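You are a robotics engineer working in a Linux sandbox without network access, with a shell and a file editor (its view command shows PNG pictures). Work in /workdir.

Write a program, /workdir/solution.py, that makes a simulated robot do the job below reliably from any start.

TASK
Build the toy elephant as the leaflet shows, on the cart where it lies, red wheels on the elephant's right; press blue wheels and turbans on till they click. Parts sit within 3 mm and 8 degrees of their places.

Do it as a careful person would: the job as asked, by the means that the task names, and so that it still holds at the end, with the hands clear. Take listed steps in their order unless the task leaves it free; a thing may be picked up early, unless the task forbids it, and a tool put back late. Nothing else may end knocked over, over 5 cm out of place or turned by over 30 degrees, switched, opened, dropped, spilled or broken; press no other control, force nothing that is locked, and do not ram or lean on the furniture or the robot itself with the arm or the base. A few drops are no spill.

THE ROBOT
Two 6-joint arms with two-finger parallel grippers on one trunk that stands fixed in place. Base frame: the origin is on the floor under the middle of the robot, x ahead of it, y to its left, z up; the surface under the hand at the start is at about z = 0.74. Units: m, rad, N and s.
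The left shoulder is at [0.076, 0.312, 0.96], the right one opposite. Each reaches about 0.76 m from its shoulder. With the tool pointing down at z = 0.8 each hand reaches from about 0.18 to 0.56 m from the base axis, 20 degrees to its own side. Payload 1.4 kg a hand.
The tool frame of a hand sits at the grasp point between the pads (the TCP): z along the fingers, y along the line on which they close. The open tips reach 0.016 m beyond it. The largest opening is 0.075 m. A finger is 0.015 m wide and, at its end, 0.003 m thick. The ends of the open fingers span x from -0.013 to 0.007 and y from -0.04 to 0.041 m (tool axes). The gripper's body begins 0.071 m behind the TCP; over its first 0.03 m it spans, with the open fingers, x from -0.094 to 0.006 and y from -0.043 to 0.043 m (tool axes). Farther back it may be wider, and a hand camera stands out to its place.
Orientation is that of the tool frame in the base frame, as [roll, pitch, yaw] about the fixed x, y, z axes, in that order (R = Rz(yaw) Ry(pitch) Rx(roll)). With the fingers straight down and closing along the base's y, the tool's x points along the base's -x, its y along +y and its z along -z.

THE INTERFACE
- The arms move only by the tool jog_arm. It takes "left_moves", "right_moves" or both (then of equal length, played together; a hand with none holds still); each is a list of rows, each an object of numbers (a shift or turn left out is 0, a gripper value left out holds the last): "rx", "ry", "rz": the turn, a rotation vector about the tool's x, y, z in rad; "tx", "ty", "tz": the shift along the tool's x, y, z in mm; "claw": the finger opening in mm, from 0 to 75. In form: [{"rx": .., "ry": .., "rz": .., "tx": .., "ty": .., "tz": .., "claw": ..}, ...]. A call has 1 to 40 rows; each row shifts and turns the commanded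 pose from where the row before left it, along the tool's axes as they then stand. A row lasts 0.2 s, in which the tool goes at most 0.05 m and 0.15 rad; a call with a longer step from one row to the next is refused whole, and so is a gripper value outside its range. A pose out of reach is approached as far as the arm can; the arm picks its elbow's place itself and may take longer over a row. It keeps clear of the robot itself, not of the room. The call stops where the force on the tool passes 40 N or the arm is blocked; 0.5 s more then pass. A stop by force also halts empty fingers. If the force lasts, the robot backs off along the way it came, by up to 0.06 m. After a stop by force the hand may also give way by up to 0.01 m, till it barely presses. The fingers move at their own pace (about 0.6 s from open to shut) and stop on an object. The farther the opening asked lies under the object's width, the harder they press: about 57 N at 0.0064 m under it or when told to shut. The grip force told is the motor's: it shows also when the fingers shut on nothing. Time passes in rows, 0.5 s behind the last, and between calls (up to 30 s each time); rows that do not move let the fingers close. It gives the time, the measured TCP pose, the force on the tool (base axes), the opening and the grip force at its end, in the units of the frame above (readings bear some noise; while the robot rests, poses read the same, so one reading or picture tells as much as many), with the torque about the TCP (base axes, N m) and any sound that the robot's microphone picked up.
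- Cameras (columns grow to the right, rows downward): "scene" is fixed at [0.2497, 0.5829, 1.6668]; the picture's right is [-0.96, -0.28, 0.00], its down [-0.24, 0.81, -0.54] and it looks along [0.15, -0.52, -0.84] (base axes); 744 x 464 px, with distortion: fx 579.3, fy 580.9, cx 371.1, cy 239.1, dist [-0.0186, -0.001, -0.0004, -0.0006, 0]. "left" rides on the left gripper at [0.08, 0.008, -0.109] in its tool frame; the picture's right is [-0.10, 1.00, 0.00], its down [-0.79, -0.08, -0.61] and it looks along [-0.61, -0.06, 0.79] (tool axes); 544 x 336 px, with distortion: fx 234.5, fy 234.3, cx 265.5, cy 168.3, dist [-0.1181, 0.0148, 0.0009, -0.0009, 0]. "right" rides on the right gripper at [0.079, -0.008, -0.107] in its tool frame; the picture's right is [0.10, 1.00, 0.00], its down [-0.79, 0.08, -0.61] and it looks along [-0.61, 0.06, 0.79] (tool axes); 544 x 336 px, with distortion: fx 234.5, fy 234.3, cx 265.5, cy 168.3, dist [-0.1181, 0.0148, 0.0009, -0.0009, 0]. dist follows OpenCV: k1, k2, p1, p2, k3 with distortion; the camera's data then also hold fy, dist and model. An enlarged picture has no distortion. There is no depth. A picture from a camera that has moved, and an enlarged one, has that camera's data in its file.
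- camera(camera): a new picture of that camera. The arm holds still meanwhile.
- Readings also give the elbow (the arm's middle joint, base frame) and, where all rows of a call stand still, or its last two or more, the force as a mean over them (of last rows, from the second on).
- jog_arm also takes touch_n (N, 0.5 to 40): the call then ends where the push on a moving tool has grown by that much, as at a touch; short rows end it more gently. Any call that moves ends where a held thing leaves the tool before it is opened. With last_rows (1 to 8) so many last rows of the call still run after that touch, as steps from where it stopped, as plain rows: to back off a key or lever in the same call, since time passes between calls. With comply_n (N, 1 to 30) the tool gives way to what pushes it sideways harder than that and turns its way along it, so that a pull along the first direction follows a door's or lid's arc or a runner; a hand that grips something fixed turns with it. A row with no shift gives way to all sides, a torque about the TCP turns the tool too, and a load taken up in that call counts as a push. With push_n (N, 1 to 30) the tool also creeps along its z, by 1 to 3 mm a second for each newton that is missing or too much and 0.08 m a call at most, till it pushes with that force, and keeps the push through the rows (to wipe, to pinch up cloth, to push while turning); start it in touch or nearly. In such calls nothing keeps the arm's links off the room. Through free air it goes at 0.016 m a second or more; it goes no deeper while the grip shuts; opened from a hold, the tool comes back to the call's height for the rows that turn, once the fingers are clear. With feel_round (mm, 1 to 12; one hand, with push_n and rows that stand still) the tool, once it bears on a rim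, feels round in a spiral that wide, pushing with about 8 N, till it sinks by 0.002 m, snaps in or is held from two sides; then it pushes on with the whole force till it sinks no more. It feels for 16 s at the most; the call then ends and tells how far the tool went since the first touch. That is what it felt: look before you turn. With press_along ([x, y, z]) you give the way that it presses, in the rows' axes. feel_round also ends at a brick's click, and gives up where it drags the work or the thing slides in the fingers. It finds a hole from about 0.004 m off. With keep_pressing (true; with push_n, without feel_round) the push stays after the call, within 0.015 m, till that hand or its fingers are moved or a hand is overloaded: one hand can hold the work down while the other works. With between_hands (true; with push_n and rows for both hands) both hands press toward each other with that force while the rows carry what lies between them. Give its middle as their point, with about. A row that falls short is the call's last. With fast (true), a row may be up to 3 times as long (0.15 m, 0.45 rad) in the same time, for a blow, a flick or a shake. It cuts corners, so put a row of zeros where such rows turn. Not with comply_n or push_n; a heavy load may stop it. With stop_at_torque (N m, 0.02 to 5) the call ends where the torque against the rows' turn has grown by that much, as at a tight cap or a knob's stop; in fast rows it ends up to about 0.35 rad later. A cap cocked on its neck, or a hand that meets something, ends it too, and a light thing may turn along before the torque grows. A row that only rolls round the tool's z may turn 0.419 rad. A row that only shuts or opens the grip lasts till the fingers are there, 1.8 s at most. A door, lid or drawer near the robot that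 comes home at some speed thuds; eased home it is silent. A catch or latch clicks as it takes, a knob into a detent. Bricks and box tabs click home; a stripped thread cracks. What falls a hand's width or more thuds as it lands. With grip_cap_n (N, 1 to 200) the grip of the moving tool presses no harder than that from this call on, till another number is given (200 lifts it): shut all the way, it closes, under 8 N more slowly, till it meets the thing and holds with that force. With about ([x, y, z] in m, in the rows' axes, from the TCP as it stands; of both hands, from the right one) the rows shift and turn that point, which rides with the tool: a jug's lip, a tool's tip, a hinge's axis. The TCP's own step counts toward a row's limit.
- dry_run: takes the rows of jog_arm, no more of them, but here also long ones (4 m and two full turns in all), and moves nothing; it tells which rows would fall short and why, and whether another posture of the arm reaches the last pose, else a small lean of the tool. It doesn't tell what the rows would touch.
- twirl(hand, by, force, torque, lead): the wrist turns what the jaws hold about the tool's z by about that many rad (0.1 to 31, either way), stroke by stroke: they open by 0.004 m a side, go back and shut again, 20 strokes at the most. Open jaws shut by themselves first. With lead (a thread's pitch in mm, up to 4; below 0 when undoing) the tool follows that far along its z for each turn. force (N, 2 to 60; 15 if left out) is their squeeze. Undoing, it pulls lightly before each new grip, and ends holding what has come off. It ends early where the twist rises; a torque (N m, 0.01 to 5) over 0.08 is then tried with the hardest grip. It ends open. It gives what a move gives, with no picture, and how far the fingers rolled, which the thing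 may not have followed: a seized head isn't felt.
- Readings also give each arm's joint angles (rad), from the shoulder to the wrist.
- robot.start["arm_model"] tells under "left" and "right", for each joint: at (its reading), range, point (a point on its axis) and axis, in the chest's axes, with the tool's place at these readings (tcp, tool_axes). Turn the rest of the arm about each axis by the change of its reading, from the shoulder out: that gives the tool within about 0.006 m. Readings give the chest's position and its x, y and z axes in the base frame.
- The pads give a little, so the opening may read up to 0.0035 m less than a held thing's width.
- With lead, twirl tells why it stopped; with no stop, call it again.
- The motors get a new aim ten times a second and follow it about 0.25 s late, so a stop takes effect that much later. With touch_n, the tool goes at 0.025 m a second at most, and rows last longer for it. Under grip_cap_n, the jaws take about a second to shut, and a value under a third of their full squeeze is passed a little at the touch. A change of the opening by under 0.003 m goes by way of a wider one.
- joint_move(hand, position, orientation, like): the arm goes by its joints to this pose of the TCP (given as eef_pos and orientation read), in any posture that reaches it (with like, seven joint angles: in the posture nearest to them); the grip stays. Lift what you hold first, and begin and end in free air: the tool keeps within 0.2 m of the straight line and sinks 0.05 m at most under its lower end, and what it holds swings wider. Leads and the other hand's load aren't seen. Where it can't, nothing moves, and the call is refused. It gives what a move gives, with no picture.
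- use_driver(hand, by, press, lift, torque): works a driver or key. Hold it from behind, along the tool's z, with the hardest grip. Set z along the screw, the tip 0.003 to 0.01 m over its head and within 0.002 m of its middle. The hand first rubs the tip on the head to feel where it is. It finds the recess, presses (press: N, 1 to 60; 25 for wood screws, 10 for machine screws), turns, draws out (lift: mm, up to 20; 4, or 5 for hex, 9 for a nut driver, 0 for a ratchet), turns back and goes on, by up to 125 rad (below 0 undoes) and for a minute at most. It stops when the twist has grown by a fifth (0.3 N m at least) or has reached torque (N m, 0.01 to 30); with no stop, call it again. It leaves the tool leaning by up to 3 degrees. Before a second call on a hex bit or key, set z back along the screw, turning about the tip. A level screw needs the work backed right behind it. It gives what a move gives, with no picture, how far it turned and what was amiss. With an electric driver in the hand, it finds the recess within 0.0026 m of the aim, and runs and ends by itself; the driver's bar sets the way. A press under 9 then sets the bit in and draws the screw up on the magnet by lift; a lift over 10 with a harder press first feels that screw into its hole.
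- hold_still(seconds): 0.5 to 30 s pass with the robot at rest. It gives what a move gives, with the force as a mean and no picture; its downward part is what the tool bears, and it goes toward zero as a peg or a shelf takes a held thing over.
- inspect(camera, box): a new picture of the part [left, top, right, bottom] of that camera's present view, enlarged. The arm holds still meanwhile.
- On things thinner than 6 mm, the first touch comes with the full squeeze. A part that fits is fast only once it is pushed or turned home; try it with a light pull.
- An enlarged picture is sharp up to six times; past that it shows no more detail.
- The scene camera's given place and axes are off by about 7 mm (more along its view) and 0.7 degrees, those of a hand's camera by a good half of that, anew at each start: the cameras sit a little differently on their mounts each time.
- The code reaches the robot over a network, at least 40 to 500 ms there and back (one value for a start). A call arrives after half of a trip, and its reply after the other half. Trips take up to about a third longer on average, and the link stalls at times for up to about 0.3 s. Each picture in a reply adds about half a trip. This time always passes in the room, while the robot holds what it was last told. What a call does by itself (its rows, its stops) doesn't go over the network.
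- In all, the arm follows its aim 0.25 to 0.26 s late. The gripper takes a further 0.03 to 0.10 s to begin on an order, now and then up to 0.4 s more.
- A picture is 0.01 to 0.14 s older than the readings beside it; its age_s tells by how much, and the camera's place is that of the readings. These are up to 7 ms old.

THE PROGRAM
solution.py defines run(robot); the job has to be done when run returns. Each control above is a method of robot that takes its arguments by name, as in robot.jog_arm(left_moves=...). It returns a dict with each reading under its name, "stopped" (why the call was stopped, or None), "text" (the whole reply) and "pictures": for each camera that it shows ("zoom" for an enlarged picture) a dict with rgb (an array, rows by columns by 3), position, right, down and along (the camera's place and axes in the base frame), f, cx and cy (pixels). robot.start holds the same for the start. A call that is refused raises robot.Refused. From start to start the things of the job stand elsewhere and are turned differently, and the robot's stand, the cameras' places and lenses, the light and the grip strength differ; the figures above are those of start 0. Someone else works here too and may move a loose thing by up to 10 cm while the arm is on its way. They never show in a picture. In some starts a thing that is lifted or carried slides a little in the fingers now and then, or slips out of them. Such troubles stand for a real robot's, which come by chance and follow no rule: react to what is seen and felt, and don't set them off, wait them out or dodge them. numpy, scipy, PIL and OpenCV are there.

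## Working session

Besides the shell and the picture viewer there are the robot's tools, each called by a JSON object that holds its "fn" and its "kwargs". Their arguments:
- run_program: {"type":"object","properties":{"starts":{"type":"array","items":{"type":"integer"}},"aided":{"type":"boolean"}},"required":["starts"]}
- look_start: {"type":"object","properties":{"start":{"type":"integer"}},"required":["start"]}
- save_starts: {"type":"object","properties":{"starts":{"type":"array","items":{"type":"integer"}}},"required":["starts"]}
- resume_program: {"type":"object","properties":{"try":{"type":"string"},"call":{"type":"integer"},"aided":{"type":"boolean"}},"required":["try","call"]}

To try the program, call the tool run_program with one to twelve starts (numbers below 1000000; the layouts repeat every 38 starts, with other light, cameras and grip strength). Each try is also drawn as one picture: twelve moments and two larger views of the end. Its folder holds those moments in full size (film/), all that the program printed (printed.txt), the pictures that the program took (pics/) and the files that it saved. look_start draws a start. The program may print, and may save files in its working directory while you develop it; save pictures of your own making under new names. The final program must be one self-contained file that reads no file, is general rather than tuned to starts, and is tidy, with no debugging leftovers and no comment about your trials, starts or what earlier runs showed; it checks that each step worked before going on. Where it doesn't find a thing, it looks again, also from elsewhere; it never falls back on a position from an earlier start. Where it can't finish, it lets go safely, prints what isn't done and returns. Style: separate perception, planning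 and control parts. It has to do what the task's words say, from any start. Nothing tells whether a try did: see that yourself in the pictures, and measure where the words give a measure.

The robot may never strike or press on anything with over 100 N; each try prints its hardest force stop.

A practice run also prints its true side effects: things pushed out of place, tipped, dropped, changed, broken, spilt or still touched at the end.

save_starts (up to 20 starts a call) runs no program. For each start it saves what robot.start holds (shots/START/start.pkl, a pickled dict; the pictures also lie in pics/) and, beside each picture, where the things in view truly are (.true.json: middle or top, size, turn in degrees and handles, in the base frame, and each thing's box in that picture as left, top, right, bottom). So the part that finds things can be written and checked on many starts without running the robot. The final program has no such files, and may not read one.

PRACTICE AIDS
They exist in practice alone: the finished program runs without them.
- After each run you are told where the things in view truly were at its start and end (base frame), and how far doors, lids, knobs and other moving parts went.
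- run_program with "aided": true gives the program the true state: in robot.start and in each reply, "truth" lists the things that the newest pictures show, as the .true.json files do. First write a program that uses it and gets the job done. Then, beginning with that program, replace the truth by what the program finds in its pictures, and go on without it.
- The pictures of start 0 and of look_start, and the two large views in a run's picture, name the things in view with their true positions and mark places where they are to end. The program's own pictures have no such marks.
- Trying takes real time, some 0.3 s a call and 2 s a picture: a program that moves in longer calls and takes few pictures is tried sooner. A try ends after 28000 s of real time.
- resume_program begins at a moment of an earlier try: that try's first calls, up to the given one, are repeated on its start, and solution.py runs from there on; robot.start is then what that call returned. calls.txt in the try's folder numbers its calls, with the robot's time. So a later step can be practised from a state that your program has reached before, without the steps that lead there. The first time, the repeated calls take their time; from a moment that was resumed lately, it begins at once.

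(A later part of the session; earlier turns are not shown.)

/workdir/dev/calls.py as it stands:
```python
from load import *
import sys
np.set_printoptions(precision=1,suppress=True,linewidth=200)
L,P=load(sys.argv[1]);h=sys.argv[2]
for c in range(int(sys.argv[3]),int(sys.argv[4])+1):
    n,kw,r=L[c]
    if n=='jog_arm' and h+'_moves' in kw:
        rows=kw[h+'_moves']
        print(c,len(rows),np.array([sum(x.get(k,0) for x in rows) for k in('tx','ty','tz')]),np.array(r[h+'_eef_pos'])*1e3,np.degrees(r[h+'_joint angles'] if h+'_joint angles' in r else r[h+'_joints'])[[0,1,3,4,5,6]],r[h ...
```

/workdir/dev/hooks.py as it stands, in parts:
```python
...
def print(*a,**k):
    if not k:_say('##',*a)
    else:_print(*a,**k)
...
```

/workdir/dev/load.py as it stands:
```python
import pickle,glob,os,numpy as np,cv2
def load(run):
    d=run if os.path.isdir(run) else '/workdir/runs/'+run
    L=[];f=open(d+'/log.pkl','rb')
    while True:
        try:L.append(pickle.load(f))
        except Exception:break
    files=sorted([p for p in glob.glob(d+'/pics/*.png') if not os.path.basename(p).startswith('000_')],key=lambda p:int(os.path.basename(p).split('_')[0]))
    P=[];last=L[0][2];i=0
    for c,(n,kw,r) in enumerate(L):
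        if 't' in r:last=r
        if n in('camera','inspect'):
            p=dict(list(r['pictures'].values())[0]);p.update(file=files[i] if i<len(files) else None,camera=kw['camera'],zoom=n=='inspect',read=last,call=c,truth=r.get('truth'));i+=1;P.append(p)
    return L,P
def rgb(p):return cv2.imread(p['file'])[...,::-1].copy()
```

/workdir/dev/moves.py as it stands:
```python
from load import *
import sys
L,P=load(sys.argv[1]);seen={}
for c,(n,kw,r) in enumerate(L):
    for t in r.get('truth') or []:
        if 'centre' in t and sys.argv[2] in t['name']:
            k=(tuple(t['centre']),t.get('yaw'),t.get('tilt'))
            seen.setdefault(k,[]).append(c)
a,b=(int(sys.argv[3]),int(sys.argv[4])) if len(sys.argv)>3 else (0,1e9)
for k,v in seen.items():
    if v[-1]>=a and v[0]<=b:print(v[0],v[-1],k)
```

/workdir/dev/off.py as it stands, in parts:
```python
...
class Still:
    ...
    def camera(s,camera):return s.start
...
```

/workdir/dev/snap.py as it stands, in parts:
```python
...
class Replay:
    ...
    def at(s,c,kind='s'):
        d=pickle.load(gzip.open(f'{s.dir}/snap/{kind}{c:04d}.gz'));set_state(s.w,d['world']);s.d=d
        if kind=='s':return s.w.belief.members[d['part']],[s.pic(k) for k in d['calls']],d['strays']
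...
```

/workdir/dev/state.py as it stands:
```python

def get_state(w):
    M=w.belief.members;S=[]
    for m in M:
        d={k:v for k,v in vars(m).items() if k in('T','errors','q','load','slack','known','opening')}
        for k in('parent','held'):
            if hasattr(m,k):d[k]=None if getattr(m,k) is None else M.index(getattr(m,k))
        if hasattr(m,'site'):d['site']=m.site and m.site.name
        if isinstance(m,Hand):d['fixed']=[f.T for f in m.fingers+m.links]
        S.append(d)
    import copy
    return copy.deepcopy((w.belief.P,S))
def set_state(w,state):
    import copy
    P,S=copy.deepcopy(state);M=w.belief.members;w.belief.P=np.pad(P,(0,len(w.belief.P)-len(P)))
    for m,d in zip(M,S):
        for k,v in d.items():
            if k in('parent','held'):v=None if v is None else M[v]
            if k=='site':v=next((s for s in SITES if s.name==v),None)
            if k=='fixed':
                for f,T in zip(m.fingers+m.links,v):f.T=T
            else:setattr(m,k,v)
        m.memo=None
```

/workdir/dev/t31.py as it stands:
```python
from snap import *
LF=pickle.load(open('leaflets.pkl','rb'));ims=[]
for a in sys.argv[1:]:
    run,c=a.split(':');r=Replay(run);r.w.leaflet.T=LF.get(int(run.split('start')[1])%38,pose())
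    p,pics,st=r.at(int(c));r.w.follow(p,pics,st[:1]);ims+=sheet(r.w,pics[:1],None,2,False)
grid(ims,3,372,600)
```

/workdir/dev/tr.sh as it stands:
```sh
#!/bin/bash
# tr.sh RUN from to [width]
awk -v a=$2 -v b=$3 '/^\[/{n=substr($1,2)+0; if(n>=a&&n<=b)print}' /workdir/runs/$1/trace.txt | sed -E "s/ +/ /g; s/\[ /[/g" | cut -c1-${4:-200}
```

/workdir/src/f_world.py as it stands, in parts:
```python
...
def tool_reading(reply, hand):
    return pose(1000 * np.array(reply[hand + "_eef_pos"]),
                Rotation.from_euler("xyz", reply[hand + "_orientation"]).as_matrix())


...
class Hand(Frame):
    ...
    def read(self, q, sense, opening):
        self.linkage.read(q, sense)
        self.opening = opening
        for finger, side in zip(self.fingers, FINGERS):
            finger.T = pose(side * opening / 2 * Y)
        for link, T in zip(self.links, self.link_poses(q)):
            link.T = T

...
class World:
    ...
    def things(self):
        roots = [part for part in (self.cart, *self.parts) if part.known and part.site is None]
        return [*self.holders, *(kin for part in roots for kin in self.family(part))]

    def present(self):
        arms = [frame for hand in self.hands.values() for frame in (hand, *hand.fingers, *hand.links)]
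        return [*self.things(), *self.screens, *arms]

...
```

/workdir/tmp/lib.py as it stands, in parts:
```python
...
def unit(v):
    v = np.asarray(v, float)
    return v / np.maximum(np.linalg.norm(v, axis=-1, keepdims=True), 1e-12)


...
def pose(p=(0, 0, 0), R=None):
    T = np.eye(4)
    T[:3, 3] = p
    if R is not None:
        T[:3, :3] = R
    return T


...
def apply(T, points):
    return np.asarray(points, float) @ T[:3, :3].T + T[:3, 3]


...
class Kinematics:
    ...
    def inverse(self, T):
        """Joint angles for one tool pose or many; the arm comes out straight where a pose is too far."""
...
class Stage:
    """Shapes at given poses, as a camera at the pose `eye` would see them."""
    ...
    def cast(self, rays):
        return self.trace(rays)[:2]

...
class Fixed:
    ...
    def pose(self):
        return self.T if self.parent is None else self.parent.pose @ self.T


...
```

```bash
cd /workdir; for s in "6 741" "7 712" "8 824" "12 746" "16 745" "14 334"; do set -- $s; echo "--- $1"; dev/tr.sh 023_start$1 $(($2-12)) $2 200 | tail -5; done; cd dev; sed -i 's/r.w.leaflet.T=LF.get.*$/pass/' t31.py; python t31.py 023_start6:741 023_start7:712 023_start8:824 023_start12:746 023_start16:745 023_start14:334
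```

```text
--- 6
[735] follow -> guard True r0.87x99 s0.69x51 / r0.85x100 s0.67x52 err[0.2 -4.1 0.2] sd[0.16, 0.17, 0.13]
[739] follow -> guard True r0.86x80 s0.91x22 / r0.88x80 s0.92x24 err[0.1 -4.1 0.4] sd[0.24, 0.28, 0.48] inhand[-0.9 0.1 27.6][0.008, 0.001, -1.0] w16.2
[739] bring <guard 1.3 to front guard>
[741] follow -> guard False r0.86x80 s0.91x22 / r0.88x80 s0.92x24 err[-220.9 -4.8 25.4] sd[0.58, 0.56, 0.56] inhand[-0.9 0.1 27.6][0.008, 0.001, -1.0] w16.2
[741] ## Setback at the front guard: the guard isn't seen in the hand
--- 7
[707] follow -> guard True r0.82x99 / r0.85x99 err[-1.3 0.4 0. ] sd[0.26, 0.38, 0.23]
[710] follow -> guard True r0.85x87 / r0.86x86 err[-1.5 0.3 0.3] sd[0.26, 0.3, 0.53] inhand[0.3 0. 28.8][0.008, -0.004, -1.0] w16.4
[710] bring <guard 1.3 to front guard>
[712] follow -> guard False r0.85x87 / r0.86x86 err[-167.9 133.8 43.3] sd[0.54, 0.56, 0.55] inhand[0.3 0. 28.8][0.008, -0.004, -1.0] w16.4
[712] ## Setback at the front guard: the guard isn't seen in the hand
--- 8
[814] next_carry -> <guard 1.3 to front guard>
[814] take guard <left c0.0 z[0.0, 0.0, -1.0] x[-1. -0. -0.] at[180.6 172.8 768.5] o36>
[818] follow -> guard True s0.85x48 / s0.86x48 err[-1.6 -0.3 -0.2] sd[0.16, 0.28, 0.1]
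[824] follow -> guard False s0.85x48 / s0.86x48 err[-1.7 0.2 24.9] sd[0.78, 0.5, 0.64] inhand[-0.6 0. 28.1][0.002, -0.0, -1.0] w16.5
[824] ## Setback at the front guard: the guard isn't seen in the hand
--- 12
[738] follow -> guard True r0.78x99 l0.78x58 s0.81x28 / r0.78x97 l0.79x60 s0.86x28 err[-3. 2.7 0. ] sd[0.14, 0.2, 0.06]
[743] follow -> guard True r0.82x84 l0.90x27 s0.84x25 / r0.81x85 l0.92x23 s0.84x23 err[-2.6 2.4 -0.4] sd[0.15, 0.24, 0.22] inhand[0.2 -0.1 28.5][0.009, 0.008, -1.0] w16.5
[743] bring <guard 1.4 to front guard>
[746] follow -> guard False r0.82x84 l0.90x27 s0.84x25 / r0.81x85 l0.92x23 s0.84x23 err[-228.2 4.9 23.4] sd[0.54, 0.56, 0.43] inhand[0.2 -0.1 28.5][0.009, 0.008, -1.0] w16.5
[746] ## Setback at the front guard: the guard isn't seen in the hand
--- 16
[738] follow -> guard True r0.81x104 / r0.84x104 err[4.6 -0.5 -0.3] sd[0.56, 0.5, 0.24]
[743] follow -> guard True r0.85x85 / r0.83x84 err[4.3 -0. -0. ] sd[0.57, 0.51, 0.51] inhand[-0.3 0. 28.7][-0.001, 0.004, -1.0] w16.3
[743] bring <guard 1.2 to front guard>
[745] follow -> guard False r0.85x85 / r0.83x84 err[-219.5 4.5 22.3] sd[0.62, 0.55, 0.59] inhand[-0.3 0. 28.7][-0.001, 0.004, -1.0] w16.1
[745] ## Setback at the front guard: the guard isn't seen in the hand
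--- 14
[328] follow -> elephant True l0.56x59 s0.67x160 / l0.56x59 s0.67x160 err[6.8 0.5 0.3] sd[0.2, 0.27, 0.08]
[332] follow -> elephant True l0.50x58 s0.69x160 / l0.17x64 s0.11x160 err[7.2 -0.3 -0.1] sd[0.21, 0.32, 0.21] inhand[32.9 -0.2 68.9][-0.643, 0.007, -0.766] w27.6
[332] bring <elephant 0.8 to elephant>
[334] follow -> elephant False l0.37x58 / l0.22x71 err[5.5 0.7 5.5] sd[0.61, 0.73, 0.56] inhand[32.9 -0.2 68.9][-0.643, 0.007, -0.766] w27.6
[334] ## Setback at the elephant: the elephant isn't seen in the handTraceback (most recent call last):
  File "/workdir/dev/t31.py", line 5, in <module>
    p,pics,st=r.at(int(c));r.w.follow(p,pics,st[:1]);ims+=sheet(r.w,pics[:1],None,2,False)
              ~~~~^^^^^^^^
  File "/workdir/dev/snap.py", line 12, in at
    d=pickle.load(gzip.open(f'{s.dir}/snap/{kind}{c:04d}.gz'));set_state(s.w,d['world']);s.d=d
                  ~~~~~~~~~^^^^^^^^^^^^^^^^^^^^^^^^^^^^^^^^^^
    binary_file = GzipFile(filename, gz_mode, compresslevel)
    fileobj = self.myfileobj = builtins.open(filename, mode or 'rb')
                               ~~~~~~~~~~~~~^^^^^^^^^^^^^^^^^^^^^^^^
FileNotFoundError: [Errno 2] No such file or directory: '/workdir/runs/023_start6/snap/s0741.gz'
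```

View /workdir/tmp/v.png

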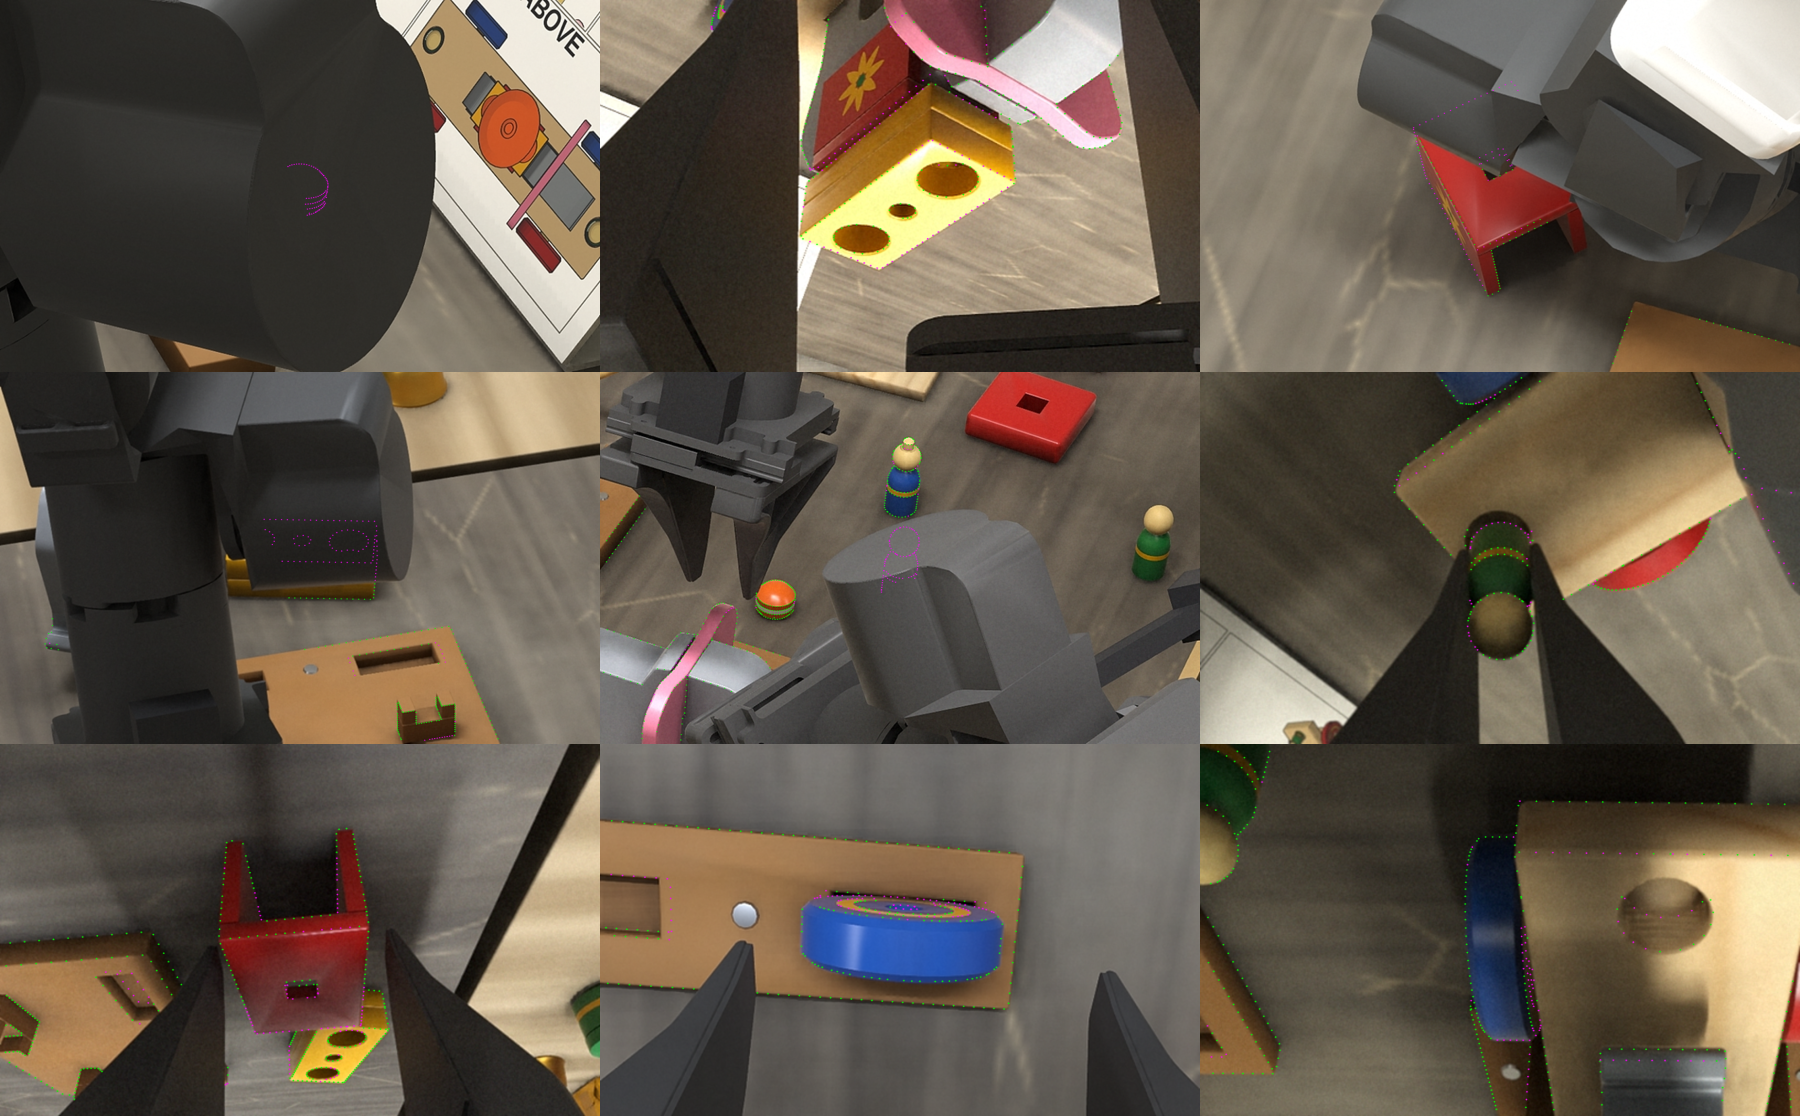

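```bash
cd /workdir; dev/tr.sh 023_start6 741 856 200 | grep -v follow | head -40; cd dev; cat >> snap.py <<'EOF'
def pose_at(r,c):
    """belief of the last snapshot before c, arms as read at c"""
    r.at(max(k for k in r.calls if k<=c));w=r.w
    rep=next(r.L[j][2] for j in range(c,0,-1) if 'left_eef_pos' in r.L[j][2])
    for h in w.hands.values():h.read(h.kinematics.inverse(tool_reading(rep,h.name)),np.zeros(6),1e3*rep[h.name+'_gripper_width'])
    return w
EOF
cat > t32.py <<'EOF'
from snap import *
for a in sys.argv[1:]:
    run,c=a.split(':');r=Replay(run);w=pose_at(r,int(c))
    h=[h for h in w.hands.values() if h.held][0];part=h.held;pr=w.present()
    rays=unit(apply(part.pose,part.kind.points[::20])-h.camera.pose[:3,3])
    own=Stage(None,h.camera.pose,[(f.shape,f.pose) for f in pr]).cast(rays)[0]
    print(a,h.pose[:3,3],h.pose[:3,0],h.camera.pose[:3,3],[(pr[k].kind.name if hasattr(pr[k],'kind') else (k,len(w.things())),n) for k,n in Counter(own.tolist()).items()])
EOF
python t32.py 023_start6:741 023_start7:712 023_start8:824 023_start12:746 023_start16:745
```

```text
[741] ## Setback at the front guard: the guard isn't seen in the hand
[743] put_back right
[755] inspect -> front axle 0.19 [-0.1 -0.2 0.1] [-0.5 0. 0. ]
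[756] inspect -> rear axle 0.29 [0. -0.8 -0.1] [-0.7 0. -0.1]
[757] inspect -> front blue wheel 0.23 [-0.1 -0.1 -0.7] [-0.9 0. -0.4]
[758] inspect -> rear blue wheel 0.27 [0.4 0. -0.7] [-0.7 0. -0.1]
[760] view -> left True [-187.4 -70.2 202.5]
[762] inspect -> elephant 0.15 [0.3 -0.3 0.5] [-0.1 -0.2 -0.2]
[763] inspect -> ears 0.26 [-0.4 -0.4 0.1] [0.2 -0.4 -0. ]
[765] view -> left True [-30.1 165.9 168.5]
[768] inspect -> saddle 0.14 [0.1 0.4 0.1] [-0.1 0. 0.5]
[770] inspect -> seat 0.26 [-0.7 -0.4 -0.2] [-0. -0.1 -0. ]
[772] inspect -> rear rider 0.26 [0.7 -0.1 -0.1] [0.1 0.2 -0. ]
[773] inspect -> front rider 0.08 [-0.1 -0.3 -0.1] [-0.4 -0.1 -0. ]
[774] inspect -> rear turban 0.11 [-0.2 -0. 0.1] [-0. 0.9 -0. ]
[776] view -> left True [27.2 147.5 149.4]
[778] inspect -> front turban 0.24 [0.2 0.2 0.2] [1.9 -0.5 0. ]
[780] inspect -> parasol 0.24 [0.5 -0.3 -0.1] [0.1 0.1 -0. ]
[781] view -> left True [-121.8 101.2 156.5]
[784] inspect -> rear guard 0.23 [-0.2 0.4 0.5] [0. 0.1 -0. ]
[784] ADVANCE front guard t=1135 real=1544 cpu=186
[788] find -> guard True scene [0.2 -4.4 0.1] [380.2 -281.4 762.1] up1.00
[788] next_carry front guard None .
[788] next_carry -> <guard 2.0 to front guard>
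[788] take guard <right c0.2 z[0.24, -0.43, -0.87] x[0.4 -0.8 0.5] at[377. -275.8 769.6] o36>
[802] bring <guard 2.0 to front guard>
[805] insert <right c1.0 z[0.48, -0.14, -0.86] x[0.8 -0.2 0.5] at[317. 78.3 812.4] o36> front guard
[806] view -> left True [-39.3 231.3 151.3]
[807] settle -> None 19.2 d=20.5 lat[1.5 -0.1 -0. ] F[0.2 2.6 -0.6]
[811] settle -> None 14.2 d=14.6 lat[1. -0.8 -0. ] F[0.3 0.2 0.4]
[817] settle -> None 12.7 d=12.6 lat[0.3 -0.1 -0. ] F[0.1 0.7 0.2]
[819] feed -> True 0.0 d=1.5 lat[-0.1 0.4 -0. ] F[0.1 -0.2 1.3]
[819] settle -> None 1.5 d=1.5 lat[-0.1 0.4 -0. ] F[0.1 -0.2 1.3]
[825] inspect -> front guard 0.22 [-0.1 0.7 -0.2] [0.3 -0.1 -0. ]
[830] inspect -> front axle 0.09 [-0.2 -0.2 0. ] [-0.1 0. 0.1]
[832] view -> left True [-86.3 153.8 176.4]
[835] inspect -> rear axle 0.18 [-0.3 -0.2 0.3] [-0.2 0. 0.2]
[836] inspect -> front blue wheel 0.16 [-0.2 -0.2 -0.3] [-1.2 0. -0.5]
[837] inspect -> rear blue wheel 0.24 [0.4 -0.2 -0.6] [-1.1 0. -0.3]
[838] inspect -> elephant 0.27 [0. -0. 0.9] [-0. -0.2 -0. ]
023_start6:741 [326.56  75.34 836.02] [ 0.86 -0.5   0.01] [400.01  45.74 943.63] [('elephant', 20), ('guard', 1)]
023_start7:712 [370.19 -19.69 836.2 ] [ 0.86 -0.51  0.  ] [442.37 -50.37 942.25] [('elephant', 20), ('guard', 1)]Traceback (most recent call last):
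  File "/workdir/dev/t32.py", line 4, in <module>
    h=[h for h in w.hands.values() if h.held][0];part=h.held;pr=w.present()
      ~~~~~~~~~~~~~~~~~~~~~~~~~~~~~~~~~~~~~~~^^^
IndexError: list index out of range
```

```bash
cd /workdir; dev/tr.sh 023_start16 728 770 220 | head -40; cd dev; python moves.py 023_start16 "wooden elephant" 700 800; python calls.py 023_start16 right 743 757 "wooden ele"
```

```text
[730] follow -> guard True l0.60x74 r0.77x88 s0.76x94 / l0.59x76 r0.80x88 s0.76x94 err[3.5 0.6 -0.1] sd[0.17, 0.19, 0.16]
[730] inspect -> rear guard 0.15 [-0.4 0.2 -0. ] [0.1 0. -0. ]
[730] ADVANCE front guard t=1113 real=1472 cpu=162
[731] next_carry front guard None .
[731] next_carry -> <guard 1.2 to front guard>
[731] take guard <right c0.0 z[-0.0, 0.02, -1.0] x[0.2 -1. -0. ] at[294. -236.5 768.1] o36>
[735] follow -> guard True r0.86x94 r0.64x59 / r0.85x93 r0.65x60 err[3.8 0.3 -0.5] sd[0.24, 0.2, 0.11]
[738] follow -> guard True r0.81x104 / r0.84x104 err[4.6 -0.5 -0.3] sd[0.56, 0.5, 0.24]
[743] follow -> guard True r0.85x85 / r0.83x84 err[4.3 -0. -0. ] sd[0.57, 0.51, 0.51] inhand[-0.3 0. 28.7][-0.001, 0.004, -1.0] w16.3
[743] bring <guard 1.2 to front guard>
[745] follow -> guard False r0.85x85 / r0.83x84 err[-219.5 4.5 22.3] sd[0.62, 0.55, 0.59] inhand[-0.3 0. 28.7][-0.001, 0.004, -1.0] w16.1
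[745] ## Setback at the front guard: the guard isn't seen in the hand
[747] put_back right
[747] follow -> guard False r0.84x104 / r0.85x85 / r0.83x84 err[-218.4 5.1 24.3] sd[0.62, 0.55, 0.59] inhand[-0.3 0. 28.7][-0.001, 0.004, -1.0] w16.1
[748] !! heard: thud, thud
[757] follow -> axle False / err[2.8 1.1 0.4] sd[0.6, 1.01, 0.61]
[758] view -> left True [-177.2 4.4 176.9]
[761] follow -> axle True l0.87x37 s0.89x160 l0.74x20 / l0.83x38 s0.89x160 l0.73x19 err[2.9 1. 0.3] sd[0.12, 0.13, 0.16]
[761] inspect -> front axle 0.12 [-0.2 -0.2 -0.1] [0.2 0. 0.7]
[762] follow -> axle True s0.88x160 / s0.89x160 err[2.8 0.7 0.5] sd[0.26, 0.54, 0.45]
[762] inspect -> rear axle 0.16 [-0.3 0.5 0.1] [0.2 0. 0.3]
[763] follow -> wheel True l0.77x60 / l0.84x64 err[6.9 -1. -3.9] sd[0.98, 0.46, 1.05]
[764] view -> left True [-160. -1. 157.7]
[766] follow -> wheel True l0.80x78 l0.59x48 / l0.80x78 l0.60x48 err[3.4 0.9 0.5] sd[0.28, 0.17, 0.27]
[766] inspect -> front blue wheel 0.07 [-0. 0.1 0.1] [-0.3 -0. -0.4]
[767] follow -> wheel True l0.79x54 / l0.83x160 err[2.5 0.4 0.6] sd[1.58, 0.16, 0.73]
[767] inspect -> rear blue wheel 0.14 [-0.4 -0.1 0.1] [-0.2 -0. -0.7]
[769] follow -> elephant False l0.04x63 s0.04x160 / l0.05x53 s0.02x160 err[-15.5 120.8 43. ] sd[0.7, 0.7, 0.7]
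[770] view -> left True [-190. -68.8 202.4]
334 747 ((0.362, 0.129, 0.839), 180.0, 0)
748 1267 ((0.381, 0.009, 0.796), -162.0, 166)
745 27 [-264.2 -190.1  -34.2] [269.4 130.8 834. ] [ 68.5  54.3  58.1  66.9  87.9 -78. ] [0.2, 2.9, 0.4] 0.0161 [([0.362, 0.129, 0.839], 180.0, 0)]
746 2 [ 0.6 -0.9 -2.2] [270.5 131.2 835.1] [ 68.4  54.7  57.2  67.6  87.9 -78.1] [1.9, 4.5, 0.5] 0.0161 [([0.362, 0.129, 0.839], 180.0, 0)]
747 1 [ 0.7 -1.  -1.1] [270.5 131.4 836. ] [ 68.4  54.9  56.7  68.   87.9 -78.1] [-1.6, -2.2, 0.3] 0.0161 [([0.362, 0.129, 0.839], 180.0, 0)]
748 23 [299.4 230.1  35.1] [ 281.2 -238.2  790. ] [ 24.2  11.1 140.5  28.5  87.3 -73.1] [1.3, 1.9, 0.6] 0.0163 [([0.381, 0.009, 0.796], -162.0, 166)]
749 4 [ 0.6 -4.2  4.8] [ 284.4 -238.2  786.1] [ 24.   12.2 140.5  27.   87.6 -73. ] [-0.6, 0.0, -0.4] 0.0163 [([0.381, 0.009, 0.796], -162.0, 166)]
750 3 [0.  2.7 6.1] [ 283.7 -238.2  780.8] [ 24.1  13.2 140.9  25.7  87.5 -73. ] [0.2, 0.1, 0.9] 0.0163 [([0.381, 0.009, 0.796], -162.0, 166)]
751 3 [ 0.1 -0.5  4.7] [ 284.3 -237.6  776.5] [ 24.1  14.2 141.   24.5  87.5 -73. ] [0.6, -0.5, 0.3] 0.0163 [([0.381, 0.009, 0.796], -162.0, 166)]
752 4 [0.5 0.7 5.1] [ 284.2 -238.4  771.2] [ 24.   15.3 141.6  22.8  87.5 -73. ] [0.2, 0.6, 1.4] 0.0163 [([0.381, 0.009, 0.796], -162.0, 166)]
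753 3 [-0.3 -0.9  4.5] [ 283.5 -238.1  766. ] [ 24.1  16.5 141.7  21.6  87.5 -73. ] [-0.6, 0.4, 0.4] 0.0163 [([0.381, 0.009, 0.796], -162.0, 166)]
754 2 [ 0.4  1.6 -1.4] [ 283.  -238.6  765.8] [ 24.1  16.4 141.8  21.7  87.5 -73. ] [1.3, 0.0, -1.5] 0.0163 [([0.381, 0.009, 0.796], -162.0, 166)]
755 2 [0 0 0] [ 283.  -238.6  765.9] [ 24.1  16.4 141.8  21.7  87.6 -73. ] [0.0, 0.4, -1.3] 0.0352 [([0.381, 0.009, 0.796], -162.0, 166)]
756 12 [ -1.8  -1.5 -45.4] [ 280.9 -239.4  809.5] [ 24.1   7.3 139.   33.7  87.6 -72.9] [-0.1, -0.2, -0.9] 0.0352 [([0.381, 0.009, 0.796], -162.0, 166)]
757 38 [ 143.7 -268.4 -213.7] [ 216.4 -526.2 1016.1] [-56.3  -4.4 100.   68.1  89.    2.4] [-0.8, 1.0, -2.2] 0.0352 [([0.381, 0.009, 0.796], -162.0, 166)]
```

```bash
cd /workdir && wc -l src/* && ls dev
```

```text
   183 src/a_geometry.py
   219 src/b_solids.py
   237 src/c_shapes.py
   280 src/d_vision.py
   228 src/e_belief.py
   315 src/f_world.py
   477 src/g_plan.py
   137 src/h_control.py
   140 src/i_lookout.py
   275 src/j_fitter.py
   137 src/k_builder.py
  2628 total
ba.py
ba0.py
build.py
c_shapes.tpl
calls.py
ed.py
fake.py
hooks.py
leaf.py
leaflets.pkl
load.py
log.py
mont.py
moves.py
off.py
pix.py
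plot.py
rect.py
sh.py
shape.json
shp.py
simple_arm.py
snap.py
state.py
t1.py
t10.py
t11.py
t12.py
t13.py
t14.py
t15.py
t16.py
t17.py
t18.py
t19.py
t2.py
t20.py
t21.py
t22.py
t23.py
t24.py
t25.py
t26.py
t27.py
t28.py
t29.py
t3.py
t30.py
t31.py
t32.py
t4.py
t5.py
t6.py
t7.py
t8.py
t9.py
tr.sh
trk.py
```

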